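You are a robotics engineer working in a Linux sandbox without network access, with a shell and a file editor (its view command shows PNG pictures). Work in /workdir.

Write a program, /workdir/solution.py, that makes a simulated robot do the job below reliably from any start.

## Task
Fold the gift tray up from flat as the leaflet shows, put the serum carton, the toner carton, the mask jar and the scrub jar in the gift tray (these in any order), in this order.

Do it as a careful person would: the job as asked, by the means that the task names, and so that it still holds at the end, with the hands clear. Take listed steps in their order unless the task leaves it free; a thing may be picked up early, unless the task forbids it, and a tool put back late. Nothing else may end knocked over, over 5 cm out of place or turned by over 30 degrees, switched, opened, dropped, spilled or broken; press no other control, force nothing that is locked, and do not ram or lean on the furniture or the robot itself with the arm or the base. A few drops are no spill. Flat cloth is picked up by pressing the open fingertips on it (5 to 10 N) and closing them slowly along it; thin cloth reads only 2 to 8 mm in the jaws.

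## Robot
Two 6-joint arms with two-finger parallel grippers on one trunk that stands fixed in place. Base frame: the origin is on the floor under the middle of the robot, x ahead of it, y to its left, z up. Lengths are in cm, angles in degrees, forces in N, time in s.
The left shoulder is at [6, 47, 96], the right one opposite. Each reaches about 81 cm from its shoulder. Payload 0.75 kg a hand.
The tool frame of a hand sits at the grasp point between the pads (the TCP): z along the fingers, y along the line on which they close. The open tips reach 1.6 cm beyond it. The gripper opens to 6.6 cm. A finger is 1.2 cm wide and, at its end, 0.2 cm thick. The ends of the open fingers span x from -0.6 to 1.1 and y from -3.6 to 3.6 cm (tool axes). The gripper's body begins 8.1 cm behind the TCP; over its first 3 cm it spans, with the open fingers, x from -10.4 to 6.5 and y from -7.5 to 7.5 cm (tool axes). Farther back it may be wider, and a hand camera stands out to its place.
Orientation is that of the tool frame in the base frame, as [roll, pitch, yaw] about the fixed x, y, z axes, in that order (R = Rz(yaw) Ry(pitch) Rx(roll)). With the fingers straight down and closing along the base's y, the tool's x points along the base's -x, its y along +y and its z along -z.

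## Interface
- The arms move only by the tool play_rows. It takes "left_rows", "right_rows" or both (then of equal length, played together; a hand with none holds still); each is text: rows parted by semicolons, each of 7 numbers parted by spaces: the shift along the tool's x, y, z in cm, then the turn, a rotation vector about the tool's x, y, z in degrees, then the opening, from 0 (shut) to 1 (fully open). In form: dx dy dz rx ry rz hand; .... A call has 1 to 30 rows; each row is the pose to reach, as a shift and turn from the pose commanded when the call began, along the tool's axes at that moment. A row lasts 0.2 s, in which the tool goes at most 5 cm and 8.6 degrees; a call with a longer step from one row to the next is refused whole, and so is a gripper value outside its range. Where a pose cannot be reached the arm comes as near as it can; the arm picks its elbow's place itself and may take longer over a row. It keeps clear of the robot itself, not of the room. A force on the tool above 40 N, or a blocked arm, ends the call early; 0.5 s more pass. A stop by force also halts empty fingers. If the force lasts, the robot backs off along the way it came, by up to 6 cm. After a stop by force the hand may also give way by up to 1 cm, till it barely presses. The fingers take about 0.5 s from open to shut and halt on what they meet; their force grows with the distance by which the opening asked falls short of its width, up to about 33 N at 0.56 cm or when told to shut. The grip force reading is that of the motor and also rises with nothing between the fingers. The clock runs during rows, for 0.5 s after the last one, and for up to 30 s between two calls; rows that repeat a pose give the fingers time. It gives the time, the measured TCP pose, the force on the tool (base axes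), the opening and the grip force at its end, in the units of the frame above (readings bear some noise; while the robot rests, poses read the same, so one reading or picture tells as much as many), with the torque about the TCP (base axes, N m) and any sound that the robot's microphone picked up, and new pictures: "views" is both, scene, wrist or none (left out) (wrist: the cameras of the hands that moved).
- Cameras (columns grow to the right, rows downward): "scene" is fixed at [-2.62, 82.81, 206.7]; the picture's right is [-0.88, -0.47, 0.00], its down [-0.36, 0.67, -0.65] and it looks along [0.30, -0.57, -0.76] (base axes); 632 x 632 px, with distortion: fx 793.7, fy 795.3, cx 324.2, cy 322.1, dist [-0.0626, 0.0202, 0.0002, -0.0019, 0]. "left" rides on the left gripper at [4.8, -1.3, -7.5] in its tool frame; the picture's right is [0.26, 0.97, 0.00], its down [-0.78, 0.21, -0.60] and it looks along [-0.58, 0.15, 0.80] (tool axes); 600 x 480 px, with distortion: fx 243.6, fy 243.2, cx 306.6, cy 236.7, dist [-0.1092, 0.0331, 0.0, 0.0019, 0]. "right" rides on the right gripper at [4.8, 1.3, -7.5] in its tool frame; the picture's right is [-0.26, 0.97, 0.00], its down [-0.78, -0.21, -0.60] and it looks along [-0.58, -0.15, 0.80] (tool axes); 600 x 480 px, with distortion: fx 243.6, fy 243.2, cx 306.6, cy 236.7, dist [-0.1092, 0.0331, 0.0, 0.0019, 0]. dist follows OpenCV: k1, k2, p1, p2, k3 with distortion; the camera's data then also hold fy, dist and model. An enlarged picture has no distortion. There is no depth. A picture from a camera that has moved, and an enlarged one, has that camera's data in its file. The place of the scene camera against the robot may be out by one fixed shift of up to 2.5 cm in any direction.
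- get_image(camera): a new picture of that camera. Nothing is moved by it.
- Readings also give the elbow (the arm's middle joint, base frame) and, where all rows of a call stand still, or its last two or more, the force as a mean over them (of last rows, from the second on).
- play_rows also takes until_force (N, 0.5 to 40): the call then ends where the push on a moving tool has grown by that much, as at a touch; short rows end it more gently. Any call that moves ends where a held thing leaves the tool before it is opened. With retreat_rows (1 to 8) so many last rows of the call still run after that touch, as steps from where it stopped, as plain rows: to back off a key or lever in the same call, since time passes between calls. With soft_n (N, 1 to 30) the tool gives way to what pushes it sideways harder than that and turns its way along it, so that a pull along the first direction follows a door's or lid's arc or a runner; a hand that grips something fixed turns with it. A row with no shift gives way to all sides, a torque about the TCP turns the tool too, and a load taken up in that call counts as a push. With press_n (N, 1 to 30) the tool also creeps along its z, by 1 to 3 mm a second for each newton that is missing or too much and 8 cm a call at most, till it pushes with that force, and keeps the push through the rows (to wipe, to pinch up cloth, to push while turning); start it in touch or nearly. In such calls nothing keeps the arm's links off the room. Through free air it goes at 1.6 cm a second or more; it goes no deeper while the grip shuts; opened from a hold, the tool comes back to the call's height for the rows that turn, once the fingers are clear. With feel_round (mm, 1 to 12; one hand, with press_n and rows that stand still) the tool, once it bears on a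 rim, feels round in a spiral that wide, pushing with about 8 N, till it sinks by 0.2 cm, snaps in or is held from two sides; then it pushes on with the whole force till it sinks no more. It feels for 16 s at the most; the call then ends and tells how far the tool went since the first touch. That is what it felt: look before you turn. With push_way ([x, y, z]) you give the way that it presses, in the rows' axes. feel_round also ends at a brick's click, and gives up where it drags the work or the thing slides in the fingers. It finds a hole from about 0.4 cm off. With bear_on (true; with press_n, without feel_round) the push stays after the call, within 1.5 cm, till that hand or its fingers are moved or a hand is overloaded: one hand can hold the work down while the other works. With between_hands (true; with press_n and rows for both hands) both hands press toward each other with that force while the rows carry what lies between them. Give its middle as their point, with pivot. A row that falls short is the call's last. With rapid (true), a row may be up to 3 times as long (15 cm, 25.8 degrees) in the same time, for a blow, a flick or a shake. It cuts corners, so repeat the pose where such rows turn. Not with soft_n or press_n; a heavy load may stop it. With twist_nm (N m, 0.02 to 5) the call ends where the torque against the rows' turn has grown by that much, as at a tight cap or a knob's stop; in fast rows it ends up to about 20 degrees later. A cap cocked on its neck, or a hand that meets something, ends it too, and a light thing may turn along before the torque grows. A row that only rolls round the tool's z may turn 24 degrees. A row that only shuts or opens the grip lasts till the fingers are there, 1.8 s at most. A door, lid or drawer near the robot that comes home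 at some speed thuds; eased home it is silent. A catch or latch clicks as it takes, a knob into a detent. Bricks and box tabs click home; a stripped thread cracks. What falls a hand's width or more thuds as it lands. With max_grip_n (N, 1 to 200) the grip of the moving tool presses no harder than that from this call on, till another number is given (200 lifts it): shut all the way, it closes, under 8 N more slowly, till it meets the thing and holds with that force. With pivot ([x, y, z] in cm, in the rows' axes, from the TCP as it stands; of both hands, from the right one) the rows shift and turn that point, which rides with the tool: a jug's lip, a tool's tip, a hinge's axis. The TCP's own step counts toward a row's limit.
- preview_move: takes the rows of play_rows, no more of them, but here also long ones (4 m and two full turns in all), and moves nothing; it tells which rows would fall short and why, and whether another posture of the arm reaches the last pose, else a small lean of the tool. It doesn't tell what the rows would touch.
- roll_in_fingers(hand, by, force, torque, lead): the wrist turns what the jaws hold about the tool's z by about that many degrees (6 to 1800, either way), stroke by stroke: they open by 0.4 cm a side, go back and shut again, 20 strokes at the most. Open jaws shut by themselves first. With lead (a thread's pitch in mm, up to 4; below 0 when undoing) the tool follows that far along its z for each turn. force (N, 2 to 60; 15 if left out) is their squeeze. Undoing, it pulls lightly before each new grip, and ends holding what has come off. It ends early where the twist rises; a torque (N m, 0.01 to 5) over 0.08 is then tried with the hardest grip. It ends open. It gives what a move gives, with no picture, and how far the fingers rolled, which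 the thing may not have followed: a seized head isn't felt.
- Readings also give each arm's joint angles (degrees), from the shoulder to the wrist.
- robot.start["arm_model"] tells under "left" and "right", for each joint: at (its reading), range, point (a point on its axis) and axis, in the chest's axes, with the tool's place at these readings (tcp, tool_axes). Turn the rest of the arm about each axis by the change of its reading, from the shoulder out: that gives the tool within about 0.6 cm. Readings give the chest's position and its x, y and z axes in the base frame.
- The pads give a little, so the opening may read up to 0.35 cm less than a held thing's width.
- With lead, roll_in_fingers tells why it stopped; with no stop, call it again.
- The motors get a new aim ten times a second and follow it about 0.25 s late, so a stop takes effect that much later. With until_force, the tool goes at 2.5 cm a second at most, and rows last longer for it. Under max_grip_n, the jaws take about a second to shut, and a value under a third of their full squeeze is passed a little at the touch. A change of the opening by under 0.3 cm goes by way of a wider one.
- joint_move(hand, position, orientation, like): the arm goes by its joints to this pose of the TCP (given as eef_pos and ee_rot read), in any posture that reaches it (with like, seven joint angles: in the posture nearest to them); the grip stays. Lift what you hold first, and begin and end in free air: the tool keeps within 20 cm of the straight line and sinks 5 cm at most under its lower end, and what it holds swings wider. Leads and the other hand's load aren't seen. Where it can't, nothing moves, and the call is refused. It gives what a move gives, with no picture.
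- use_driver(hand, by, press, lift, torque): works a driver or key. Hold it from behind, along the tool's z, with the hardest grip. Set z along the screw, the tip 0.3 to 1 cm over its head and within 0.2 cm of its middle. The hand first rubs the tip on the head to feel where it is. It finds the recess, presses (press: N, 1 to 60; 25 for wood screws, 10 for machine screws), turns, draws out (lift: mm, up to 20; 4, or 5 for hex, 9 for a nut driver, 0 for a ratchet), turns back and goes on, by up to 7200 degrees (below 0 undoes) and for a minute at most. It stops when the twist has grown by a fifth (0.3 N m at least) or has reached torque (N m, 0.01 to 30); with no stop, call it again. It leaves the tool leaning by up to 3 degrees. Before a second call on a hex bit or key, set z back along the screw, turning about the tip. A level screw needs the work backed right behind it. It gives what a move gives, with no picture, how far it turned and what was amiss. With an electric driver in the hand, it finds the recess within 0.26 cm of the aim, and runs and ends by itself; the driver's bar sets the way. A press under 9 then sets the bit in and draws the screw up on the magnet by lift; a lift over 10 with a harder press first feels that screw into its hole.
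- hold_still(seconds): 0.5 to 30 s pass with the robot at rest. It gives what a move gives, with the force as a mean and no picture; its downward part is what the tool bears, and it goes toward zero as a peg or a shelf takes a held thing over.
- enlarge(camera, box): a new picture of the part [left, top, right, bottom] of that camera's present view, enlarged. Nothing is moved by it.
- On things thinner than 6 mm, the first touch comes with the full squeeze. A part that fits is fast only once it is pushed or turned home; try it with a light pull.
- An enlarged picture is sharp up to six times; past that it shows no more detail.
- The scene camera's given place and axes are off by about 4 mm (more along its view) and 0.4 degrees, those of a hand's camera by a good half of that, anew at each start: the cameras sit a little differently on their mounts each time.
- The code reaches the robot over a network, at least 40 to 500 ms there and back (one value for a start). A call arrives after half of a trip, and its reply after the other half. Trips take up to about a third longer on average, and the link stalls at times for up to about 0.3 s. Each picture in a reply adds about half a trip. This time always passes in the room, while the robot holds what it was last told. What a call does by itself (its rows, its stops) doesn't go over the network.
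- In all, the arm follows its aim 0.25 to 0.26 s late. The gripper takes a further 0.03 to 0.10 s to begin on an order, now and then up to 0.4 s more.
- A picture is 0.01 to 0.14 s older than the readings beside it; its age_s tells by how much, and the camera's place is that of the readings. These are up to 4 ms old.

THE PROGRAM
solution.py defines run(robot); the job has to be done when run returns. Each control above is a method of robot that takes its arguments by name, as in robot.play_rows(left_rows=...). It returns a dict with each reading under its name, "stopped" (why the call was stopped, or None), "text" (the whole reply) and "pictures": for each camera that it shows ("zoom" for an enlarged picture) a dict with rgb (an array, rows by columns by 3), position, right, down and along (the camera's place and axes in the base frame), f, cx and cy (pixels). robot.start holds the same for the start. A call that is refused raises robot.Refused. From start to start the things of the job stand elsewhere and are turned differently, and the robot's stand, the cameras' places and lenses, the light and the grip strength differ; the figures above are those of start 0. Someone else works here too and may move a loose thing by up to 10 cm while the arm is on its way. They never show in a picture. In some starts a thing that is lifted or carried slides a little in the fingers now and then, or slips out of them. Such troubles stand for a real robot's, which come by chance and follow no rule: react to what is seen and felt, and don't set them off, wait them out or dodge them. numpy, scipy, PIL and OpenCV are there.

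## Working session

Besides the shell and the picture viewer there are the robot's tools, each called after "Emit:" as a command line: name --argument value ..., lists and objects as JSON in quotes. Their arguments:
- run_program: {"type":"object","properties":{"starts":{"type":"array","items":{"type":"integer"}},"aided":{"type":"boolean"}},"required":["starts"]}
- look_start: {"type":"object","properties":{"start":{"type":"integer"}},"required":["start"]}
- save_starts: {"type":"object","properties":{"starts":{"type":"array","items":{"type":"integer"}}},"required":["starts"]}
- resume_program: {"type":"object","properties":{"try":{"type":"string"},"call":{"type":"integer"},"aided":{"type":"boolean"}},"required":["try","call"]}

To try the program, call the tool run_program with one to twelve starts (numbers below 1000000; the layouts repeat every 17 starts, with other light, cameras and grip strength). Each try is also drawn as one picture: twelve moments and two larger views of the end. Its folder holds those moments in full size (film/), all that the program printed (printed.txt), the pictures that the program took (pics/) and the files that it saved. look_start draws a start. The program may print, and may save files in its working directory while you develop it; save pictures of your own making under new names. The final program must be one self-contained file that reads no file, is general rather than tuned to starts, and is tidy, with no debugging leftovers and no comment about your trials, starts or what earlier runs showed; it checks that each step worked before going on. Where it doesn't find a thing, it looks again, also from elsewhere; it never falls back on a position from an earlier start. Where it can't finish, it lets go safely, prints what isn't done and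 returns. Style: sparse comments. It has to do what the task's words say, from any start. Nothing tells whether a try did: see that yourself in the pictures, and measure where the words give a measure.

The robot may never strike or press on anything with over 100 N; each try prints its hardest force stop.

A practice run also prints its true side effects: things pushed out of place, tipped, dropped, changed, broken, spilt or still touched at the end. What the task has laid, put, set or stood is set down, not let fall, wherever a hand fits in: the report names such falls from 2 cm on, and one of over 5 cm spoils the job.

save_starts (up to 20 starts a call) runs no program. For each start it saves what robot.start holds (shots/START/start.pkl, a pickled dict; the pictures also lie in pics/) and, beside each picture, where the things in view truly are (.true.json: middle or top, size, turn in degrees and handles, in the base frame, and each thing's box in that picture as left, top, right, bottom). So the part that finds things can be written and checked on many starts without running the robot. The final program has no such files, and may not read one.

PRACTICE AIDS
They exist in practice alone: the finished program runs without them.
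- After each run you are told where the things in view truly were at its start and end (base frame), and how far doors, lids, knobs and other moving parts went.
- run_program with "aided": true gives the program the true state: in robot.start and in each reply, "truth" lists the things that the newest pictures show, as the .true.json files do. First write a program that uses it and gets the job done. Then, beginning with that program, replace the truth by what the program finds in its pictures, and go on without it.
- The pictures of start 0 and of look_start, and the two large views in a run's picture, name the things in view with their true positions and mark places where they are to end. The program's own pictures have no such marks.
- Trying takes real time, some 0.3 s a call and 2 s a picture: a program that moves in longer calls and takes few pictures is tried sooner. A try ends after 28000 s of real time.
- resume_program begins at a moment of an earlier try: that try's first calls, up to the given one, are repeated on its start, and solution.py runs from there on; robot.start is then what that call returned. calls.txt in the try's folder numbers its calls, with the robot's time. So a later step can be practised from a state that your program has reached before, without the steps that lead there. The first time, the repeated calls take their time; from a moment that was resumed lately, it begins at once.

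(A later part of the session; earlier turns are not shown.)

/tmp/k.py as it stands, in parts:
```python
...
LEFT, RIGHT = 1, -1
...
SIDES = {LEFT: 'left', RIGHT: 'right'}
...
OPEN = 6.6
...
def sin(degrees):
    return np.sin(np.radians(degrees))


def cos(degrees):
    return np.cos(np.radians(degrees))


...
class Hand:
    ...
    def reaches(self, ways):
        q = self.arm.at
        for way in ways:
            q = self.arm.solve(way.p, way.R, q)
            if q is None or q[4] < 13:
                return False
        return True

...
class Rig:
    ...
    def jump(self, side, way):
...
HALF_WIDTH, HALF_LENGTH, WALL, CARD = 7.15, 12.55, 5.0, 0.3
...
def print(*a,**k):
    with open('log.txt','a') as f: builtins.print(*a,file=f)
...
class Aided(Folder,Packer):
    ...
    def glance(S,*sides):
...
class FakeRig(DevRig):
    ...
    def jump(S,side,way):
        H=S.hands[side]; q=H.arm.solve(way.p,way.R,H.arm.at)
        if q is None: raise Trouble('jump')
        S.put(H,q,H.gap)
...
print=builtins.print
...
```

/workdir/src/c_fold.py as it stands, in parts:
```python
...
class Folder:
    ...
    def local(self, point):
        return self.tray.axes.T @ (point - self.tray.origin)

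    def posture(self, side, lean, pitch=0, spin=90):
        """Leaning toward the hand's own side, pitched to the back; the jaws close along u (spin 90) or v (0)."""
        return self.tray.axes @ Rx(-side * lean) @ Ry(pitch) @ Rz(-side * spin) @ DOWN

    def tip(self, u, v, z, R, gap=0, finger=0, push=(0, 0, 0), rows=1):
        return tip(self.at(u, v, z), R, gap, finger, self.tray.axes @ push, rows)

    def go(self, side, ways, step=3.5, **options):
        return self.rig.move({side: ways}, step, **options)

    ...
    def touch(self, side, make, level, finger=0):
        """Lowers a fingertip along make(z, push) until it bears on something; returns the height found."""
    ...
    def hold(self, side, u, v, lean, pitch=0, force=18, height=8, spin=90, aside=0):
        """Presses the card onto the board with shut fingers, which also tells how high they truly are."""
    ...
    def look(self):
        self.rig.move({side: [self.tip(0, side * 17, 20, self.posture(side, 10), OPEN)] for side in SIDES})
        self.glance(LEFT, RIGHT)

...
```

```bash
cd /workdir; echo == 0; W=170 ./pr 060_start0 '\[[0-9]+\]|glance|>>' | grep -v 'travel\|transfer\|look' | head -50; echo == 4;  W=170 ./pr 060_start4 '\[[0-9]+\]|glance|>>' | grep -v 'travel\|transfer\|look' | head -24;  echo == 6;  W=170 ./pr 060_start6 '\[[0-9]+\]|glance|>>' | grep -v 'travel\|transfer\|look'; tail -30 runs/060_start13/log.txt | grep -A1 'File' | grep -v File | cut -c1-150
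```

```text
== 0
glance T51.9,1.5,0
glance T51.9,1.5,0
[16] hold l [-5.7 8.9 2.6] w0.00 e[-0.2 -0.1 0.1] o0.0 F[2 -1 2.] T51.9,1.5,0
[17] touch l [-6 9.3 -0.2] w0.00 e[-0.5 0.2 -0.3] o0.0 F[-6 4 7.] T51.9,1.5,0
[18] touch l [-5.8 9.2 -0.3] w0.00 e[-0.3 0.1 0.1] o0.0 F[-10 8 13.] T51.9,1.5,0
[19] hold l [-5.8 9.2 0.3] w0.00 e[-0.3 0.1 0.1] o-0.6 F[-7 6 19.] T51.9,1.5,0
[20] hold r [-5.6 -9.1 2.5] w0.00 e[-0.1 -0.1 -0 ] o0.0 F[2 1 2.] T51.9,1.5,0
[21] touch r [-5.8 -9.3 0.2] w0.00 e[-0.3 -0.3 0.1] o0.0 F[-8 -8 15.] T51.9,1.5,0
[22] hold r [-5.8 -9.3 0.3] w0.00 e[-0.2 -0.2 0.1] o-0.1 F[-9 -7 18.] T51.9,1.5,0
[23] drag l [-4 10.1 0.4] w0.00 e[1.4 1 0.3] o-0.6 F[8 -2 5.] T48.8,1.5,0
[23] drag r [-3.9 -10.1 0.3] w0.00 e[1.6 -1.1 0.1] o-0.1 F[9 3 5.] T48.8,1.5,0
[24] let_go l [-3.9 10.3 8.8] w0.00 e[0.2 0.2 -0.2] o-0.6 F[-1 1 -4.] T48.7,1.5,0
[25] let_go r [-4 -10.2 9.1] w0.00 e[-0 -0.1 0.1] o-0.1 F[-2 -1 -4.] T48.7,1.5,0
glance T48.7,1.5,0
[27] hold l [10.4 -0.4 2.2] w0.00 e[-0 0.1 -0.3] o-0.6 F[-9 6 2.] T48.7,1.5,0
[28] touch l [10.4 -0.4 0.2] w0.00 e[-0.1 0 0.1] o-0.6 F[-8 6 9.] T48.7,1.5,0
[29] hold l [10.4 -0.4 0.3] w0.00 e[-0.1 0 0.1] o-0.7 F[6 -6 17.] T48.7,1.5,0
[30] start_long_walls r [-7.1 -4.7 3.2][-13.5 -4.4 2.3] w6.52 e[-0.1 0.1 0.3] o-0.1 F[1 1 2.] T48.7,1.5,0
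[31] touch r [-7.2 -4.9 0.2][-13.7 -4.7 -0.6] w6.52 e[-0.2 -0.1 -0.4] o-0.1 F[0 0 2.] T48.7,1.5,0
[32] touch r [-7.2 -4.9 0.2][-13.6 -4.6 -0.7] w6.51 e[-0.2 -0.1 0 ] o-0.1 F[-3 -4 8.] T48.7,1.5,0
[33] start_long_walls r [-6.2 -4.4 0.3][-12.7 -4.4 -0.7] w6.57 e[-0.9 0.3 0 ] o-0.1 F[-26 -15 15.] T48.7,1.5,0
[34] start_long_walls r [0.7 -7.2 11.8][-5.7 -6.9 10.4] w6.58 e[2.7 -2.3 -0.6] o-0.1 F[-6 -6 1.] T48.7,1.6,0
[35] start_long_walls r [-7.3 -5.2 1.3][-13.7 -4.6 -0.2] w6.58 e[-0 -0.1 0.2] o-0.1 F[1 1 2.] T48.6,1.6,0
[36] start_long_walls r [3.3 -6.2 14.1][-2.8 -5.5 11.9] w6.58 e[0.9 -0.9 -0.4] o-0.1 F[-7 -6 -0.] T48.6,1.6,0
[37] start_long_walls r [-2 -4.4 13.9] w0.00 e[0 0.1 0.1] o-0.1 F[6 7 -2.] T48.6,1.6,0
[38] start_long_walls r [-7.5 -4.7 2.8][-14 -4.4 1.9] w6.55 e[-0.1 0.1 -0.1] o-0.1 F[0 1 2.] T48.6,1.6,0
[39] touch r [-7.6 -4.9 0.2][-14.1 -4.7 -0.6] w6.55 e[-0.2 -0.2 -0.4] o-0.1 F[1 2 2.] T48.6,1.6,0
[40] touch r [-7.6 -4.9 0.2][-14.1 -4.7 -0.7] w6.55 e[-0.2 -0.2 0 ] o-0.1 F[-4 -5 10.] T48.6,1.6,0
[41] start_long_walls r [-6.2 -4.5 0.4][-12.7 -4.5 -0.7] w6.62 e[-0.4 0.2 0.1] o-0.1 F[-26 -9 10.] T48.6,1.6,0
[42] start_long_walls r [1.9 -8.2 11.8][-4.4 -7.9 10.3] w6.54 e[3.9 -3.3 -0.6] o-0.1 F[-7 -6 0.] T48.6,1.6,0
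[43] start_long_walls r [-7.6 -4.9 1.2][-13.9 -4.4 -0.4] w6.54 e[-0.2 0.1 0 ] o-0.1 F[1 1 1.] T48.6,1.6,0
[44] start_long_walls r [3.2 -6.3 14.2][-2.9 -5.5 12 ] w6.54 e[0.8 -1 -0.3] o-0.1 F[-6 -5 -1.] T48.6,1.6,0
[45] start_long_walls r [-1.9 -4.5 13.9] w0.01 e[0.1 0 0.1] o-0.1 F[6 6 -1.] T48.6,1.6,0
[46] start_long_walls r [-7.8 -4.6 3.2][-14.3 -4.3 2.4] w6.58 e[-0.3 0.2 0.4] o-0.1 F[-0 2 2.] T48.6,1.6,0
[47] touch r [-8 -4.9 0.4][-14.5 -4.7 -0.4] w6.58 e[-0.5 -0.1 -0.3] o-0.1 F[0 2 2.] T48.6,1.6,0
[48] touch r [-7.9 -4.9 0.2][-14.5 -4.7 -0.7] w6.58 e[-0.5 -0.1 0 ] o-0.1 F[-3 -3 8.] T48.6,1.6,0
[49] start_long_walls r [-6.2 -4.7 0.2][-12.7 -4.6 -0.7] w6.59 e[-0.3 0 -0 ] o-0.1 F[-14 -6 7.] T48.6,1.6,0
[50] start_long_walls r [-0 -6.6 12.1][-6.5 -6.3 10.8] w6.58 e[2 -1.8 -0.2] o-0.1 F[-6 -5 1.] T48.6,1.6,0
[51] start_long_walls r [-7.5 -4.9 1.3][-13.8 -4.3 -0.2] w6.58 e[-0.1 0.2 0.2] o-0.1 F[1 -0 2.] T48.6,1.6,0
[52] start_long_walls r [3.3 -6.3 14.2][-2.9 -5.5 11.9] w6.58 e[0.9 -1 -0.4] o-0.1 F[-7 -6 -0.] T48.6,1.6,0
[53] start_long_walls r [-2.1 -4.5 13.8] w0.01 e[-0.1 -0 0 ] o-0.1 F[6 7 -1.] T48.6,1.6,0
[54] start_long_walls r [-7.5 -4.7 2.9][-14 -4.4 2.1] w6.57 e[-0 0.1 0.1] o-0.1 F[2 1 2.] T48.6,1.6,0
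[55] touch r [-7.6 -4.9 0.3][-14.1 -4.7 -0.6] w6.57 e[-0.1 -0.1 -0.4] o-0.1 F[1 2 2.] T48.6,1.6,0
[56] touch r [-7.6 -4.9 0.2][-14.1 -4.7 -0.7] w6.53 e[-0.1 -0.1 -0 ] o-0.1 F[-4 -3 9.] T48.6,1.6,0
[57] start_long_walls r [-6.2 -4.4 0.5][-12.7 -4.5 -0.7] w6.62 e[-0.3 0.2 0.1] o-0.1 F[-26 -8 14.] T48.6,1.6,0
 >> stopped in row 9 (right hand): the arm was blocked; the commanded pose is now the measured one
[58] start_long_walls r [-5.9 -5.2 1.9][-12.4 -5.5 0.9] w6.56 e[-0 0 0.1] o-0.1 F[-0 3 3.] T48.9,1.4,2
== 4
glance T39.2,6.1,2
glance T39.2,6.1,2
[16] hold l [10.2 -4.9 2.1] w0.01 e[-0.3 0.2 -0.4] o0.0 F[-6 5 1.] T39.2,6.1,2
[17] touch l [10.5 -5.2 1 ] w0.01 e[0 -0.1 0.9] o0.0 F[-11 10 15.] T39.2,6.1,2
[18] hold l [10.3 -4.9 0.2] w0.01 e[-0.2 0.1 0.1] o0.7 F[3 -9 12.] T39.2,6.1,2
[19] start_long_walls r [-7 -9.4 3 ][-13.5 -9.1 2.1] w6.56 e[-0.1 0 0.1] o0.0 F[1 1 1.] T39.2,6.2,2
[20] touch r [-7.2 -9.5 1 ][-13.8 -9.3 0.2] w6.62 e[-0.3 -0.2 0.4] o0.0 F[-4 -9 20.] T39.2,6.2,2
[21] start_long_walls r [-5.1 -9.1 1.3][-11.6 -9.1 0.1] w6.63 e[0.2 0.2 0.1] o0.0 F[-12 -5 4.] T39.5,6.3,3
[22] start_long_walls r [1.8 -11.3 12.8][-4.7 -11 11.5] w6.57 e[2.8 -1.7 -0.3] o0.0 F[-1 1 -3.] T39.6,6.3,3
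[23] start_long_walls r [-6.3 -9.6 2.2][-12.6 -9 0.6] w6.57 e[-0 0.1 0.2] o0.0 F[2 2 1.] T39.6,6.4,3
[24] start_long_walls r [4.3 -10.6 15.1][-1.8 -9.9 12.8] w6.57 e[0.8 -0.7 -0.3] o0.0 F[-5 -7 0.] T39.5,6.4,3
[25] start_long_walls r [-2 -9.1 13.8] w0.00 e[0.1 0 -0 ] o0.0 F[4 5 -1.] T39.5,6.4,3
[26] start_long_walls r [-6.6 -9.2 2.9][-13.1 -8.9 2.1] w6.56 e[-0.2 0.2 0.1] o0.0 F[0 2 1.] T39.5,6.4,3
[27] touch r [-6.7 -9.5 1 ][-13.2 -9.2 0.2] w6.57 e[-0.3 -0.1 0.4] o0.0 F[-3 -7 19.] T39.5,6.4,3
[28] start_long_walls r [-4 -9.3 1.4][-10.4 -9.4 0.2] w6.60 e[0.8 -0.1 0.2] o0.0 F[-15 -6 5.] T40.2,6.5,5
[29] start_long_walls r [3.8 -12.1 12.8][-2.5 -11.9 11.3] w6.54 e[3.8 -2.5 -0.5] o0.0 F[-1 -1 -4.] T40.6,6.4,7
[30] start_long_walls r [-5.3 -9.6 2.1][-11.6 -9 0.5] w6.54 e[-0 0 0.1] o0.0 F[2 1 1.] T40.6,6.4,7
[31] start_long_walls r [5.3 -10.7 15.1][-0.8 -10 12.8] w6.54 e[0.9 -0.8 -0.2] o0.0 F[-4 -5 1.] T40.6,6.5,7
[32] start_long_walls r [-1.9 -9.1 13.8] w0.00 e[0.1 -0 -0 ] o0.0 F[4 7 -2.] T40.6,6.5,7
[33] start_long_walls r [-5.5 -9.5 3 ][-12 -9.1 2.1] w6.58 e[-0.1 -0.1 0.1] o0.0 F[1 1 2.] T40.6,6.5,7
[34] touch r [-5.5 -9.5 1 ][-12 -9.3 0.1] w6.58 e[-0.1 -0.1 0.3] o0.0 F[-2 -7 15.] T40.6,6.5,7
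[35] start_long_walls r [-3.4 -9.4 1.2][-9.9 -9.3 0.2] w6.59 e[0.4 -0.1 0.1] o0.0 F[-10 -4 5.] T40.6,6.5,7
[36] start_long_walls r [2.8 -10.9 12.8][-3.7 -10.6 11.6] w6.58 e[2 -1.4 -0.2] o0.0 F[-1 -1 -4.] T40.6,6.5,7
[37] start_long_walls r [-4.6 -9.6 2 ][-10.9 -9 0.5] w6.58 e[-0 0.1 0.1] o0.0 F[2 1 2.] T40.5,6.5,7
== 6
glance T46.1,-2.9,2
glance T46.1,-2.9,2
[26] hold l [-4.2 8.9 2.5] w0.00 e[-0 -0.1 0 ] o0.0 F[2 -0 2.] T46.1,-2.9,2
[27] touch l [-4.2 9.1 0.3] w0.00 e[-0.1 0.1 0.2] o0.0 F[-2 3 10.] T46.1,-2.9,2
[28] hold l [-4.2 9.1 0.3] w0.00 e[-0.2 0.1 0.1] o0.0 F[2 -3 5.] T46.1,-2.9,2
[29] hold r [-3.9 -9 2.5] w0.01 e[0.2 0 0 ] o0.0 F[1 1 2.] T46.1,-2.9,2
[30] touch r [-4.1 -9.1 0.6] w0.01 e[0 -0.1 0.5] o0.0 F[-7 -8 18.] T46.1,-2.8,2
[31] hold r [-4.1 -9.2 0.3] w0.01 e[-0 -0.1 0.1] o0.3 F[3 3 6.] T46.1,-2.8,2
[32] drag l [-2.4 10.2 0.3] w0.00 e[1.7 1.2 0.1] o0.0 F[8 -2 6.] T45.1,-3.0,1
[32] drag r [-2.6 -10.1 0.3] w0.01 e[1.4 -1.1 0.1] o0.3 F[10 1 4.] T45.1,-3.0,1
[33] let_go l [-2.3 10.3 8.9] w0.00 e[0 0 -0.1] o0.0 F[1 0 -2.] T45.1,-3.0,1
[34] let_go r [-2.8 -10.1 8.8] w0.01 e[-0.1 -0 -0.2] o0.3 F[-1 -0 -3.] T45.1,-3.0,1
glance T45.1,-3.0,1
[36] hold r [10.2 1.6 1.8] w0.00 e[-0.3 -0.4 -0.7] o0.3 F[-10 -7 2.] T45.1,-3.0,1
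[37] touch r [10.4 1.7 0.1] w0.00 e[-0.1 -0.3 -0 ] o0.3 F[-12 -10 9.] T45.1,-2.9,1
[38] hold r [10.4 1.7 0.2] w0.00 e[-0.1 -0.2 0.1] o0.0 F[1 2 23.] T45.1,-2.9,1
[39] start_long_walls l [-13.5 6 2 ][-7 6.3 2.8] w6.58 e[-0.1 -0 -0 ] o0.0 F[-0 -0 2.] T45.1,-2.9,1
[40] touch l [-13.6 6.2 0 ][-7.1 6.4 0.9] w6.59 e[-0.2 0.1 0.2] o0.0 F[-4 6 17.] T45.1,-3.0,1
[41] start_long_walls l [-12.2 5.9 0 ][-5.7 6 1 ] w6.60 e[-0.4 -0.2 0 ] o0.0 F[-20 8 8.] T45.1,-3.0,1
[42] start_long_walls l [-8.1 6 11.9][-1.6 5.9 13.2] w6.59 e[-0.1 -0.2 0.2] o0.0 F[-12 2 4.] bw=36 fw=4 T46.6,-3.0,0
[43] start_long_walls l [-13.3 6.1 0.2][-6.9 6.7 1.8] w6.57 e[-0.1 0.1 -0.1] o0.0 F[1 -0 3.] bw=6 T45.2,-3.0,0
[44] start_long_walls l [-3.6 6 13.3][2.6 6.6 15.6] w6.65 e[-0.3 -0.1 0.4] o0.0 F[-12 12 7.] bw=51 fw=4 low=2 row=2 T48.1,-3.2,1
[45] start_long_walls l [-2.5 5.8 13.4][-2.2 5.8 13.5] w0.36 e[-0.3 -0.2 -0.4] o0.0 F[4 -7 0.] bw=52 fw=14 low=2 row=2 T48.2,-3.2,1
[46] start_long_walls l [-5.4 5.9 7.3][-5 5.9 7.2] w0.36 e[0.2 -0.1 0.2] o0.0 F[-6 4 2.] bw=21 fw=89 low=2 row=2 T45.9,-3.2,1
[47] start_long_walls l [-8.7 5.8 7.4][-4.8 6.2 8.6] w4.01 e[-0.2 -0 -0 ] o0.0 F[4 -6 -2.] bw=21 fw=43 low=2 row=2 T45.8,-3.2,0
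[48] start_long_walls l [-10.2 5.8 13.7][-6.4 6.1 14.7] w4.01 e[0.2 -0 0.2] o0.0 F[-0 -0 -3.] bw=21 fw=43 low=2 row=2 T45.8,-3.2,0
[49] let_go r [10.7 1.6 6.3] w0.00 e[0.1 0.2 0.3] o0.0 F[11 9 -3.] bw=21 fw=43 T45.4,-3.2,1
glance bw=21 fw=43 T45.4,-3.2,1
[51] hold r [1.4 -2 2.4] w0.01 e[-0.1 0 -0.1] o0.0 F[3 0 1.] bw=21 fw=43 T45.4,-3.2,1
[52] touch r [1.3 -2.1 0.6] w0.01 e[-0.2 -0.1 0.5] o0.0 F[-12 -11 14.] bw=21 fw=43 T45.4,-3.2,1
[53] hold r [1.2 -2.2 0.2] w0.01 e[-0.4 -0.1 -0 ] o0.3 F[-2 6 13.] bw=21 fw=43 T45.4,-3.2,1
[54] crease l [-13 6.1 2 ] w0.00 e[-0.2 0.1 -0 ] o0.0 F[1 -1 2.] bw=21 fw=43 T45.4,-3.2,1
[56] crease l [-3.4 5.8 1.7] w0.00 e[-0.1 -0.3 -0.3] o0.0 F[-8 -5 16.] bw=21 fw=159 lfe=-69 rfe=-72 T45.5,-3.4,0
[57] crease l [-9 6.2 8 ] w0.00 e[-0 0.1 -0 ] o0.0 F[4 -4 -3.] bw=21 fw=91 lfe=-37 rfe=-39 T45.5,-3.4,0
[58] let_go r [1.2 -2.3 7.9] w0.01 e[-0 0.2 -0.1] o0.3 F[-1 -0 -4.] bw=21 fw=91 lfe=-37 rfe=-39 T45.5,-3.4,0
glance bw=21 fw=91 lfe=-37 rfe=-39 T45.5,-3.4,0
[60] hold l [-1.6 -2.9 2.5] w0.00 e[-0.1 0.1 0 ] o0.0 F[1 -1 2.] bw=21 fw=91 lfe=-37 rfe=-39 T45.5,-3.4,0
[61] touch l [-1.5 -3 0.4] w0.00 e[0 -0.1 0.3] o0.0 F[-8 9 10.] bw=21 fw=91 lfe=-37 rfe=-39 T45.6,-3.4,0
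[62] hold l [-1.6 -2.9 0.3] w0.00 e[-0.1 0 0 ] o0.1 F[7 -11 10.] bw=21 fw=91 lfe=-37 rfe=-39 T45.6,-3.4,0
[63] fold_wall r [12.7 -11.1 2.2][6.3 -11.9 3.7] w6.60 e[-0.1 -0.1 -0.3] o0.3 F[-6 -1 2.] bw=21 fw=91 lfe=-37 rfe=-39 T45.6,-3.4,0
[64] fold_wall r [11.4 -11 1.5][5.1 -11.9 3.1] w6.56 e[-0.1 -0 0.7] o0.3 F[18 4 -1.] bw=37 fw=91 lfe=-37 rfe=-39 T45.5,-3.4,0
[65] fold_wall r [5.8 -11.3 3.4][-0.5 -12.2 4.9] w6.56 e[0.1 -0.3 0 ] o0.3 F[16 6 -4.] bw=105 fw=91 lfe=-37 rfe=-39 T45.0,-3.4,-2
[66] fold_wall r [11.7 -11 6.8][5.3 -11.9 8.3] w6.58 e[-0.1 -0 -0.2] o0.3 F[-0 0 -4.] bw=51 fw=91 lfe=-37 rfe=-39 T45.0,-3.4,-2
[67] crease r [12.9 -11 2.1] w0.00 e[0.1 -0 0.1] o0.3 F[2 0 2.] bw=51 fw=91 lfe=-37 rfe=-39 T45.0,-3.4,-2
[69] crease r [2.9 -11.8 1.7] w0.00 e[-0.5 -0.6 -0.3] o0.3 F[15 7 22.] bw=158 fw=91 lbe=-70 lfe=-37 rbe=-63 rfe=-39 T45.0,-3.5,-3
[70] crease r [8.9 -11.1 7.8] w0.00 e[-0.1 -0.1 -0.2] o0.3 F[-0 -0 -4.] bw=90 fw=91 lbe=-70 lfe=-37 rbe=-34 rfe=-38 T44.9,-3.5,-3
[71] let_go l [-2.3 -2.9 7.9] w0.00 e[-0.1 -0.1 -0.1] o0.1 F[1 -0 -4.] bw=90 fw=91 lbe=-70 lfe=-37 rbe=-34 rfe=-38 T44.9,-3.5,-3
glance bw=90 fw=91 lbe=-37 lfe=-37 rbe=-34 rfe=-38 T44.9,-3.5,-3
[73] hold l [-2.8 8.8 2.3] w0.03 e[0.1 -0.2 -0.2] o0.1 F[1 0 2.] bw=90 fw=91 lbe=-37 lfe=-37 rbe=-34 rfe=-38 T44.9,-3.5,-3
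[74] touch l [-3 9.1 0.2] w0.03 e[-0.1 0.1 0.1] o0.1 F[-4 4 9.] bw=90 fw=91 lbe=-37 lfe=-37 rbe=-34 rfe=-38 T44.9,-3.5,-3
[75] hold l [-3 9.1 0.3] w0.03 e[-0.1 0.1 0.1] o0.0 F[-1 -0 14.] bw=90 fw=91 lbe=-37 lfe=-37 rbe=-34 rfe=-38 T44.9,-3.5,-3
[76] hold r [-2.9 -8.9 2.5] w0.00 e[0 0.1 -0 ] o0.3 F[1 2 2.] bw=90 fw=91 lbe=-37 lfe=-37 rbe=-34 rfe=-38 T44.9,-3.5,-3
[77] touch r [-2.9 -9.1 0.2] w0.00 e[-0 -0.1 0.1] o0.3 F[-2 -2 10.] bw=90 fw=91 lbe=-37 lfe=-37 rbe=-34 rfe=-38 T44.9,-3.5,-3
[78] hold r [-2.9 -9.1 0.3] w0.00 e[-0 -0.1 0.1] o0.2 F[-3 -3 16.] bw=90 fw=91 lbe=-37 lfe=-37 rbe=-34 rfe=-38 T45.0,-3.5,-3
[79] drag l [-3.7 8.4 0.3] w0.03 e[-0.8 -0.6 0.1] o0.0 F[3 -8 6.] bw=90 fw=90 lbe=-37 lfe=-37 rbe=-34 rfe=-38 T45.1,-3.2,-2
[79] drag r [-3.3 -10.2 0.3] w0.00 e[-0.4 -1.1 0.1] o0.2 F[-17 -18 27.] bw=90 fw=90 lbe=-37 lfe=-37 rbe=-34 rfe=-38 T45.1,-3.2,-2
[80] let_go l [-3.6 8.2 8.8] w0.03 e[0.1 -0.2 -0.2] o0.0 F[-1 1 -4.] bw=90 fw=90 lbe=-37 lfe=-37 rbe=-34 rfe=-38 T45.1,-3.2,-2
[81] let_go r [-3.6 -10.2 9 ] w0.00 e[-0.3 -0.1 -0 ] o0.2 F[-0 -1 -3.] bw=90 fw=90 lbe=-37 lfe=-37 rbe=-34 rfe=-38 T45.1,-3.2,-2
glance bw=90 fw=90 lbe=-37 lfe=-37 rbe=-33 rfe=-38 T45.1,-3.2,-2
    try: main(robot)
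--
    S.look()
--
    self.rig.move({side: [self.tip(0, side * 17, 20, self.posture(side, 10), OPEN)] for side in SIDES})
--
    try: return Rig.move(S,ways,step,**o)
--
    paths = {self.hands[side]: self.hands[side].plan(some, step) for side, some in ways.items()}
--
    raise Trouble(f'the {self.name} hand cannot reach {np.round(way.p, 1)}')
```

```bash
cd /workdir; cat > dev/e35.py <<'E'
import traceback
def run(robot):
    try: main(robot)
    except Exception: print(traceback.format_exc()); builtins.print(traceback.format_exc()[-200:])
def main(robot):
    S=Aided(robot); self=S
    for s in SIDES: S.rig.jump(s,S.tip(0,s*17,20,S.posture(s,10)))
    S.look()
    holder = RIGHT if self.tray.origin[1] < 0 else LEFT
    side, v = -holder, np.clip(-self.tray.origin[1], -7, 7)
    self.hold(holder, HALF_WIDTH + 3.3, v + holder, 30, 0, spin=0, height=4, force=22)
    hand, v, reach = self.rig.hands[side], v + 3 * side, HALF_WIDTH * 2 + WALL
    edge=-12.15
    for slope,lean in [(8,20),(14,20),(20,20),(26,20),(14,8),(20,8),(8,8),(14,0),(14,30),(2,20)]:
        S.glance()
        def finger(u, z, push=(0, 0, 0)):
            return self.tip(u, v, z, self.posture(side, lean, -slope), OPEN, -side, push)
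        def arc(angle, force):
            return finger(e + reach * (1 - cos(angle)), floor + reach * sin(angle),(force * cos(angle), 0, 1.5 - force * sin(angle)))
        if not hand.reaches([finger(edge-1.3,0),finger(edge,4)]): print('TRIAL',slope,lean,'unreachable'); continue
        self.go(side, [finger(edge - 1.3, 4), finger(edge - 1.3, 1.5)])
        floor = self.touch(side, lambda z, push: finger(edge - 1.3, z, push), 0, -side)
        self.go(side, [finger(edge - 1, floor, (0, 0, -1)), finger(edge, floor, (3, 0, -1)),finger(edge, floor, (6, 0, -1))], 0.7)
        e = self.local(hand.tip(-side))[0]; F=hand.force
        self.go(side, [arc(a, 6) for a in (0,1,2,3,4.5,6,8,10)], 1)
        T=S.rig.truth
        print('TRIAL',slope,lean,f'floor {floor:.2f} edge {e:.2f}',F,'->',T['gift tray']['tilt'],T['gift tray']['centre'],T.get('gift tray back wall',{}).get('now'),S.local(hand.tip(-side)))
        self.go(side, [arc(5,2),finger(edge-1.5,2.5)], 1.5)
E
RES=7 ./mk2 dev/e35.py
```

```text
(no output)
```

Emit:
run_program --starts '[4,13,8,10]' --aided true

```text
start 4: the program ran to its end; ended at 112 s after 75 calls; force stops 0; side effects: gift tray back is still touched; picture: runs/061_start4/film.png
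truly, at the start (base frame, cm): gift tray middle [39.2, 6.1, 74.9], turned -88.0 degrees; serum carton middle [29.0, 41.6, 76.5], turned 84.0 degrees; gift tray inside top [39.6, 6.1, 75.1], turned -88.0 degrees; toner carton middle [32.0, -27.8, 76.5], turned -112.0 degrees; mask jar middle [55.9, 26.7, 76.8], turned 121.0 degrees; scrub jar middle [57.7, -3.8, 76.8], turned -161.0 degrees; gift tray left inner wall middle [38.7, 27.0, 74.9], turned to 0.0 degrees (shut 90.0, open 0.0); gift tray left wall top middle [38.8, 24.2, 74.9], turned to 0.0 degrees (shut 90.0, open 0.0); gift tray left outer wall middle [38.8, 21.3, 74.9], turned to 0.0 degrees (shut 90.0, open 0.0); gift tray left back ear middle [48.4, 21.8, 74.9], turned to 0.0 degrees (shut 90.0, open 0.0); gift tray left front ear middle [29.2, 21.3, 74.9], turned to 0.0 degrees (shut 90.0, open 0.0); gift tray right front ear middle [30.1, -9.5, 74.9], turned to 0.0 degrees (shut 90.0, open 0.0); gift tray right outer wall middle [39.6, -9.0, 74.9], turned to 0.0 degrees (shut 90.0, open 0.0); gift tray front wall middle [29.5, 5.9, 74.9], turned to 0.0 degrees (shut 90.0, open 0.0); gift tray right wall top middle [39.7, -11.9, 74.9], turned to 0.0 degrees (shut 90.0, open 0.0); blue work board middle [41.2, 6.2, 74.4], turned -88.0 degrees
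truly, at the end (base frame, cm): gift tray middle [39.2, 6.7, 75.0], turned -88.0 degrees; serum carton middle [29.0, 41.7, 76.5], turned 84.0 degrees; gift tray inside top [39.6, 6.7, 75.1], turned -88.0 degrees; toner carton middle [32.0, -27.7, 76.5], turned -112.0 degrees; mask jar middle [55.9, 26.8, 76.8], turned 121.0 degrees; scrub jar middle [57.7, -3.7, 76.8], turned -161.0 degrees; gift tray back wall middle [48.9, 7.0, 74.9], turned to -0.0 degrees (shut 90.0, open 0.0); blue work board middle [41.2, 6.3, 74.4], turned -88.0 degrees; gift tray right front ear middle [30.2, -9.1, 75.0], turned to 0.0 degrees (shut 90.0, open 0.0); gift tray right back ear middle [49.3, -8.4, 75.0], turned to 0.3 degrees (shut 90.0, open 0.0); gift tray front wall middle [29.5, 6.4, 75.0], turned to -0.0 degrees (shut 90.0, open 0.0); gift tray right outer wall middle [39.7, -8.5, 75.0], turned to 0.0 degrees (shut 90.0, open 0.0); gift tray right wall top middle [39.8, -11.4, 75.0], turned to -0.0 degrees (shut 90.0, open 0.0); gift tray right inner wall middle [39.9, -14.2, 75.0], turned to -0.0 degrees (shut 90.0, open 0.0); gift tray left back ear middle [48.3, 22.4, 75.0], turned to 0.1 degrees (shut 90.0, open 0.0); gift tray left outer wall middle [38.7, 21.8, 75.0], turned to 0.0 degrees (shut 90.0, open 0.0)
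truly, parts that move: gift tray left inner wall turns from 90 (shut) to 0 (open) degrees: 0 at the start, 0 to 0 on the way, 0 at the end; gift tray left wall top turns from 90 (shut) to 0 (open) degrees: 0 at the start, 0 to 0 on the way, 0 at the end; gift tray left outer wall turns from 90 (shut) to 0 (open) degrees: 0 at the start, 0 to 0 on the way, 0 at the end; gift tray left back ear turns from 90 (shut) to 0 (open) degrees: 0 at the start, 0 to 0.1 on the way, 0.1 at the end; gift tray left front ear turns from 90 (shut) to 0 (open) degrees: 0 at the start, 0 to 0 on the way, 0 at the end; gift tray right front ear turns from 90 (shut) to 0 (open) degrees: 0 at the start, 0 to 0 on the way, 0 at the end; gift tray right outer wall turns from 90 (shut) to 0 (open) degrees: 0 at the start, 0 to 0 on the way, 0 at the end; gift tray front wall turns from 90 (shut) to 0 (open) degrees: 0 at the start, 0 to 0 on the way, -0 at the end

start 13: the program ran to its end; ended at 114 s after 79 calls; force stops 0; side effects: gift tray back is still touched; picture: runs/061_start13/film.png
truly, at the start (base frame, cm): gift tray middle [39.0, -5.0, 74.9], turned -89.0 degrees; serum carton middle [43.3, 32.0, 76.4], turned -35.0 degrees; gift tray inside top [39.4, -5.0, 75.1], turned -89.0 degrees; toner carton middle [57.4, -1.2, 76.5], turned 132.0 degrees; mask jar middle [30.1, 36.4, 76.0], turned -174.0 degrees; scrub jar middle [31.5, -32.0, 76.8], turned -93.0 degrees; gift tray left front ear middle [29.2, 10.3, 74.9], turned to 0.0 degrees (shut 90.0, open 0.0); gift tray front wall middle [29.3, -5.1, 74.9], turned to 0.0 degrees (shut 90.0, open 0.0); gift tray right front ear middle [29.7, -20.6, 74.9], turned to 0.0 degrees (shut 90.0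, open 0.0); gift tray left outer wall middle [38.8, 10.1, 74.9], turned to 0.0 degrees (shut 90.0, open 0.0); gift tray left wall top middle [38.8, 13.0, 74.9], turned to 0.0 degrees (shut 90.0, open 0.0); gift tray left inner wall middle [38.8, 15.9, 74.9], turned to 0.0 degrees (shut 90.0, open 0.0); gift tray right outer wall middle [39.2, -20.2, 74.9], turned to 0.0 degrees (shut 90.0, open 0.0); blue work board middle [41.0, -5.0, 74.4], turned -89.0 degrees; gift tray right wall top middle [39.3, -23.1, 74.9], turned to 0.0 degrees (shut 90.0, open 0.0); gift tray right inner wall middle [39.3, -25.9, 74.9], turned to 0.0 degrees (shut 90.0, open 0.0)
truly, at the end (base frame, cm): gift tray middle [39.3, -5.3, 75.0], turned -90.0 degrees; serum carton middle [43.4, 32.0, 76.4], turned -34.0 degrees; gift tray inside top [39.7, -5.3, 75.1], turned -90.0 degrees; toner carton middle [57.4, -1.2, 76.5], turned 132.0 degrees; mask jar middle [30.1, 36.4, 76.0], turned -174.0 degrees; scrub jar middle [31.5, -32.1, 76.8], turned -93.0 degrees; gift tray back wall middle [49.0, -5.2, 74.9], turned to -0.1 degrees (shut 90.0, open 0.0); blue work board middle [41.1, -5.0, 74.4], turned -89.0 degrees; gift tray left front ear middle [29.6, 10.1, 75.0], turned to -0.0 degrees (shut 90.0, open 0.0); gift tray left back ear middle [48.8, 10.2, 75.0], turned to 0.9 degrees (shut 90.0, open 0.0); gift tray front wall middle [29.6, -5.4, 75.0], turned to 1.0 degrees (shut 90.0, open 0.0); gift tray left outer wall middle [39.2, 9.8, 75.0], turned to 0.6 degrees (shut 90.0, open 0.0); gift tray left wall top middle [39.2, 12.7, 75.0], turned to -0.0 degrees (shut 90.0, open 0.0); gift tray left inner wall middle [39.2, 15.6, 75.0], turned to -0.0 degrees (shut 90.0, open 0.0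); gift tray right back ear middle [49.0, -20.7, 75.0], turned to 0.4 degrees (shut 90.0, open 0.0); gift tray right outer wall middle [39.4, -20.5, 75.0], turned to 0.3 degrees (shut 90.0, open 0.0)
truly, parts that move: gift tray left front ear turns from 90 (shut) to 0 (open) degrees: 0 at the start, 0 to 0 on the way, -0 at the end; gift tray front wall turns from 90 (shut) to 0 (open) degrees: 0 at the start, 0 to 1.6 on the way, 1 at the end; gift tray right front ear turns from 90 (shut) to 0 (open) degrees: 0 at the start, 0 to 0 on the way, 0 at the end; gift tray left outer wall turns from 90 (shut) to 0 (open) degrees: 0 at the start, 0 to 0.9 on the way, 0.6 at the end; gift tray left wall top turns from 90 (shut) to 0 (open) degrees: 0 at the start, 0 to 0 on the way, -0 at the end; gift tray left inner wall turns from 90 (shut) to 0 (open) degrees: 0 at the start, 0 to 0 on the way, -0 at the end; gift tray right outer wall turns from 90 (shut) to 0 (open) degrees: 0 at the start, 0 to 0.4 on the way, 0.3 at the end; gift tray right wall top turns from 90 (shut) to 0 (open) degrees: 0 at the start, 0 to 0 on the way, -0 at the end

start 8: the program ran to its end; ended at 115 s after 75 calls; force stops 0; side effects: gift tray back is still touched; picture: runs/061_start8/film.png
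truly, at the start (base frame, cm): gift tray middle [39.5, 7.0, 74.9], turned -90.0 degrees; serum carton middle [54.2, 44.7, 76.2], turned 179.0 degrees; gift tray inside top [39.9, 7.0, 75.1], turned -90.0 degrees; toner carton middle [57.5, -18.8, 76.5], turned -120.0 degrees; mask jar middle [41.7, 36.9, 76.8], turned 107.0 degrees; scrub jar middle [57.3, -3.8, 76.8], turned 95.0 degrees; gift tray right front ear middle [29.9, -8.4, 74.9], turned to 0.0 degrees (shut 90.0, open 0.0); gift tray right outer wall middle [39.5, -8.1, 74.9], turned to 0.0 degrees (shut 90.0, open 0.0); gift tray right wall top middle [39.5, -11.0, 74.9], turned to -0.0 degrees (shut 90.0, open 0.0); gift tray right inner wall middle [39.5, -13.9, 74.9], turned to -0.0 degrees (shut 90.0, open 0.0); gift tray left wall top middle [39.5, 25.1, 74.9], turned to -0.0 degrees (shut 90.0, open 0.0); gift tray left front ear middle [29.9, 22.4, 74.9], turned to 0.0 degrees (shut 90.0, open 0.0); gift tray left outer wall middle [39.5, 22.2, 74.9], turned to 0.0 degrees (shut 90.0, open 0.0); gift tray left inner wall middle [39.5, 27.9, 74.9], turned to -0.0 degrees (shut 90.0, open 0.0); gift tray right back ear middle [49.1, -8.4, 74.9], turned to 0.0 degrees (shut 90.0, open 0.0); gift tray front wall middle [29.8, 7.0, 74.9], turned to 0.0 degrees (shut 90.0, open 0.0)
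truly, at the end (base frame, cm): gift tray middle [39.9, 7.5, 75.0], turned -90.0 degrees; serum carton middle [54.2, 44.7, 76.2], turned 180.0 degrees; gift tray inside top [40.3, 7.5, 75.1], turned -90.0 degrees; toner carton middle [57.5, -18.7, 76.5], turned -120.0 degrees; mask jar middle [41.7, 37.0, 76.8], turned 107.0 degrees; scrub jar middle [57.3, -3.7, 76.8], turned 95.0 degrees; gift tray back wall middle [49.6, 7.5, 74.9], turned to -0.2 degrees (shut 90.0, open 0.0); gift tray right front ear middle [30.4, -8.1, 75.0], turned to -0.0 degrees (shut 90.0, open 0.0); blue work board middle [41.5, 7.1, 74.4], turned -90.0 degrees; gift tray right back ear middle [49.6, -7.9, 75.0], turned to 1.8 degrees (shut 90.0, open 0.0); gift tray front wall middle [30.1, 7.4, 75.0], turned to 1.1 degrees (shut 90.0, open 0.0); gift tray right outer wall middle [40.0, -7.7, 75.0], turned to 0.3 degrees (shut 90.0, open 0.0); gift tray right wall top middle [40.0, -10.6, 75.0], turned to -0.0 degrees (shut 90.0, open 0.0); gift tray right inner wall middle [40.0, -13.4, 75.0], turned to -0.0 degrees (shut 90.0, open 0.0); gift tray left back ear middle [49.3, 23.0, 75.0], turned to 0.5 degrees (shut 90.0, open 0.0); gift tray left outer wall middle [39.7, 22.6, 75.0], turned to -0.0 degrees (shut 90.0, open 0.0)
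truly, parts that move: gift tray right front ear turns from 90 (shut) to 0 (open) degrees: 0 at the start, 0 to 0 on the way, -0 at the end; gift tray right outer wall turns from 90 (shut) to 0 (open) degrees: 0 at the start, 0 to 0.4 on the way, 0.3 at the end; gift tray right wall top turns from 90 (shut) to 0 (open) degrees: -0 at the start, -0 to -0 on the way, -0 at the end; gift tray right inner wall turns from 90 (shut) to 0 (open) degrees: -0 at the start, -0 to -0 on the way, -0 at the end; gift tray left wall top turns from 90 (shut) to 0 (open) degrees: -0 at the start, -0 to -0 on the way, -0 at the end; gift tray left front ear turns from 90 (shut) to 0 (open) degrees: 0 at the start, 0 to 0 on the way, 0 at the end; gift tray left outer wall turns from 90 (shut) to 0 (open) degrees: 0 at the start, 0 to 0 on the way, -0 at the end; gift tray left inner wall turns from 90 (shut) to 0 (open) degrees: -0 at the start, -0 to -0 on the way, -0 at the end

start 10: the program ran to its end; ended at 121 s after 75 calls; force stops 0; side effects: gift tray back is still touched; picture: runs/061_start10/film.png
truly, at the start (base frame, cm): gift tray middle [39.9, 2.4, 74.9], turned -91.0 degrees; serum carton middle [32.2, 40.6, 76.3], turned -22.0 degrees; gift tray inside top [40.3, 2.4, 75.1], turned -91.0 degrees; toner carton middle [57.2, -19.3, 76.5], turned 108.0 degrees; mask jar middle [49.6, 43.4, 76.0], turned 176.0 degrees; scrub jar middle [57.8, -2.9, 76.8], turned -123.0 degrees; gift tray right front ear middle [30.0, -12.8, 74.9], turned to 0.0 degrees (shut 90.0, open 0.0); gift tray right outer wall middle [39.6, -12.8, 74.9], turned to 0.0 degrees (shut 90.0, open 0.0); gift tray right wall top middle [39.6, -15.7, 74.9], turned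 to -0.0 degrees (shut 90.0, open 0.0); gift tray right inner wall middle [39.5, -18.5, 74.9], turned to -0.0 degrees (shut 90.0, open 0.0); gift tray left inner wall middle [40.4, 23.2, 74.9], turned to -0.0 degrees (shut 90.0, open 0.0); gift tray left wall top middle [40.3, 20.4, 74.9], turned to -0.0 degrees (shut 90.0, open 0.0); gift tray left front ear middle [30.7, 18.0, 74.9], turned to 0.0 degrees (shut 90.0, open 0.0); gift tray left outer wall middle [40.3, 17.5, 74.9], turned to 0.0 degrees (shut 90.0, open 0.0); gift tray front wall middle [30.2, 2.6, 74.9], turned to -0.0 degrees (shut 90.0, open 0.0); gift tray right back ear middle [49.2, -13.2, 74.9], turned to 0.0 degrees (shut 90.0, open 0.0)
truly, at the end (base frame, cm): gift tray middle [40.0, 2.9, 74.9], turned -90.0 degrees; serum carton middle [32.2, 40.7, 76.2], turned -21.0 degrees; gift tray inside top [40.4, 2.9, 75.1], turned -90.0 degrees; toner carton middle [57.2, -19.2, 76.5], turned 108.0 degrees; mask jar middle [49.6, 43.4, 76.0], turned 176.0 degrees; scrub jar middle [57.8, -2.8, 76.8], turned -123.0 degrees; gift tray back wall middle [49.8, 2.8, 74.9], turned to -0.1 degrees (shut 90.0, open 0.0); blue work board middle [41.9, 2.4, 74.4], turned -91.0 degrees; gift tray front wall middle [30.3, 2.9, 75.0], turned to -0.0 degrees (shut 90.0, open 0.0); gift tray right front ear middle [30.4, -12.5, 75.0], turned to -0.0 degrees (shut 90.0, open 0.0); gift tray right outer wall middle [40.0, -12.3, 75.0], turned to 0.0 degrees (shut 90.0, open 0.0); gift tray right back ear middle [49.6, -12.6, 75.0], turned to 0.4 degrees (shut 90.0, open 0.0); gift tray left back ear middle [49.7, 18.2, 75.0], turned to 0.1 degrees (shut 90.0, open 0.0); gift tray right wall top middle [40.0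, -15.2, 75.0], turned to -0.0 degrees (shut 90.0, open 0.0); gift tray left outer wall middle [40.1, 18.0, 75.0], turned to 0.0 degrees (shut 90.0, open 0.0); gift tray right inner wall middle [40.0, -18.0, 75.0], turned to -0.0 degrees (shut 90.0, open 0.0)
truly, parts that move: gift tray right front ear turns from 90 (shut) to 0 (open) degrees: 0 at the start, 0 to 0 on the way, -0 at the end; gift tray right outer wall turns from 90 (shut) to 0 (open) degrees: 0 at the start, 0 to 0 on the way, 0 at the end; gift tray right wall top turns from 90 (shut) to 0 (open) degrees: -0 at the start, -0 to -0 on the way, -0 at the end; gift tray right inner wall turns from 90 (shut) to 0 (open) degrees: -0 at the start, -0 to -0 on the way, -0 at the end; gift tray left inner wall turns from 90 (shut) to 0 (open) degrees: -0 at the start, -0 to -0 on the way, -0 at the end; gift tray left wall top turns from 90 (shut) to 0 (open) degrees: -0 at the start, -0 to -0 on the way, -0 at the end; gift tray left front ear turns from 90 (shut) to 0 (open) degrees: 0 at the start, 0 to 0 on the way, 0 at the end; gift tray left outer wall turns from 90 (shut) to 0 (open) degrees: 0 at the start, 0 to 0 on the way, 0 at the end
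```

```bash
cd /workdir; for s in 4 13 8 10; do echo == $s; ./pr 061_start$s 'TRIAL|>>'; done
```

```text
== 4
TRIAL 8 20 floor 0.16 edge -12.14 [-11.7 -4.2 6.3] -> 0 [39.3, 6.2, 75.0] 0.0 [-9.5 -9.9 3.7]
TRIAL 14 20 floor 0.11 edge -11.98 [-9.7 -4.9 2.9] -> 0 [39.2, 6.3, 75.0] 0.0 [-9.4 -9.7 3.8]
TRIAL 20 20 floor 0.12 edge -11.85 [-7.8 -4.5 2 ] -> 0 [39.2, 6.4, 75.0] -0.0 [-9.5 -10 3.7]
TRIAL 26 20 floor 1.71 edge -10.37 [-2.4 -4.5 0.2] -> 0 [39.2, 6.4, 75.0] -0.0 [-8.1 -10.1 8.9]
TRIAL 14 8 floor 1.22 edge -9.70 [-2.2 -4.7 1.9] -> 0 [39.2, 6.5, 75.0] -0.0 [-6.6 -10.3 8.6]
TRIAL 20 8 floor 1.22 edge -9.72 [-2.6 -5.7 1.6] -> 0 [39.2, 6.5, 75.0] -0.0 [-6.8 -10.3 8.7]
TRIAL 8 8 floor 1.01 edge -9.56 [-3.8 -5.3 1.2] -> 0 [39.2, 6.6, 75.0] -0.0 [-6.4 -10.4 8.2]
TRIAL 14 0 floor 1.26 edge -9.17 [-2.8 -4.9 0.3] -> 0 [39.2, 6.6, 75.0] -0.0 [-5.6 -10.6 8.6]
TRIAL 14 30 unreachable
TRIAL 2 20 floor 1.18 edge -9.81 [-4.4 -4.4 2.3] -> 0 [39.2, 6.7, 75.0] -0.0 [-7 -10.2 8.2]
== 13
TRIAL 8 20 floor -0.12 edge -11.88 [-9.2 5.4 7.8] -> 9 [39.2, -5.0, 76.0] 8.5 [-11.6 8.2 2.9]
TRIAL 14 20 floor -0.15 edge -11.62 [-8.9 5.1 2.9] -> 9 [39.3, -5.1, 76.1] 8.8 [-11.3 8.2 2.9]
TRIAL 20 20 floor 0.78 edge -10.21 [-2.3 5.4 1.6] -> 0 [39.2, -5.1, 75.0] -0.1 [-7.9 9.1 7.1]
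TRIAL 26 20 floor 2.64 edge -10.21 [-0.9 4 1.4] -> 0 [39.2, -5.2, 75.0] -0.1 [-7.8 9.6 11.1]
TRIAL 14 8 floor 2.32 edge -9.60 [-2.6 4.9 0 ] -> 0 [39.3, -5.2, 75.0] -0.1 [-6.4 9.8 10.7]
TRIAL 20 8 floor 2.24 edge -9.66 [-3.1 7 0.2] -> 0 [39.3, -5.2, 75.0] -0.1 [-6.5 9.7 10.8]
TRIAL 8 8 floor 2.28 edge -9.45 [-4.4 5.5 0.8] -> 0 [39.3, -5.3, 75.0] -0.1 [-6.2 9.9 10.6]
TRIAL 14 0 floor 2.40 edge -9.05 [-3.9 4.7 0.3] -> 0 [39.3, -5.3, 75.0] -0.1 [-5.4 10 10.9]
TRIAL 14 30 unreachable
TRIAL 2 20 floor 2.33 edge -9.89 [-2.7 4.2 0.5] -> 0 [39.3, -5.3, 75.0] -0.1 [-7.1 9.6 10.4]
== 8
TRIAL 8 20 floor 0.03 edge -12.10 [-12.5 -7.5 6.4] -> 9 [39.7, 7.1, 76.0] 8.3 [-11.8 -10 3.1]
TRIAL 14 20 floor 0.06 edge -12.01 [-11.6 -6.4 9.1] -> 9 [39.8, 7.2, 76.1] 8.4 [-11.7 -10.3 3 ]
TRIAL 20 20 floor 0.06 edge -11.93 [-10.8 -5.6 4.5] -> 9 [39.9, 7.3, 76.1] 8.9 [-11.6 -10.3 3.2]
TRIAL 26 20 floor 0.92 edge -10.00 [-2.3 -4.8 1 ] -> 0 [39.8, 7.3, 75.0] -0.2 [-7.7 -11.1 7.7]
TRIAL 14 8 floor 0.50 edge -9.49 [-3.1 -5.2 1.4] -> 0 [39.8, 7.3, 75.0] -0.2 [-6.2 -11.2 7.3]
TRIAL 20 8 floor 0.49 edge -9.64 [-2.1 -5.5 1 ] -> 0 [39.8, 7.4, 75.0] -0.2 [-6.5 -11.1 7.4]
TRIAL 8 8 floor 0.54 edge -9.39 [-2.6 -4.9 1.4] -> 0 [39.8, 7.4, 75.0] -0.2 [-6 -11.4 7 ]
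TRIAL 14 0 floor 0.42 edge -9.05 [-3.5 -6.1 1.2] -> 0 [39.8, 7.4, 75.0] -0.2 [-5.3 -11.5 7.3]
TRIAL 14 30 unreachable
TRIAL 2 20 floor 0.61 edge -9.65 [-3.8 -4.5 1.4] -> 0 [39.9, 7.4, 75.0] -0.2 [-6.7 -11 7.1]
== 10
TRIAL 8 20 floor -0.26 edge -12.46 [-13 -5.6 7.3] -> 0 [40.0, 2.5, 75.0] -0.0 [-9.8 -5.9 3.2]
TRIAL 14 20 floor -0.14 edge -12.56 [-12.6 -5.4 7.4] -> 0 [40.0, 2.6, 75.0] -0.0 [-10.1 -6.1 3.5]
TRIAL 20 20 floor -0.11 edge -12.88 [-12.4 -4.5 6.9] -> 0 [40.1, 2.6, 75.0] -0.1 [-10.5 -6.1 3.4]
TRIAL 26 20 floor 0.73 edge -10.32 [-1.9 -4.1 1.5] -> 0 [40.0, 2.7, 75.0] -0.1 [-8 -6.5 7.3]
TRIAL 14 8 floor 0.35 edge -9.64 [-3.8 -4.9 0.5] -> 0 [40.0, 2.7, 75.0] -0.1 [-6.6 -6.8 7 ]
TRIAL 20 8 floor 0.19 edge -9.63 [-2.6 -2.5 0.8] -> 0 [40.0, 2.7, 75.0] -0.1 [-6.7 -6.6 6.9]
TRIAL 8 8 floor 0.39 edge -9.53 [-3.6 -4.7 1.2] -> 0 [40.0, 2.8, 74.9] -0.1 [-6.3 -6.8 6.9]
TRIAL 14 0 floor 0.42 edge -9.33 [-3.2 -6.1 1.9] -> 0 [40.0, 2.8, 74.9] -0.1 [-5.8 -6.9 7.2]
TRIAL 14 30 unreachable
TRIAL 2 20 floor 0.37 edge -9.95 [-3.5 -3.9 0.9] -> 0 [40.0, 2.9, 74.9] -0.1 [-7.1 -6.3 6.9]
```

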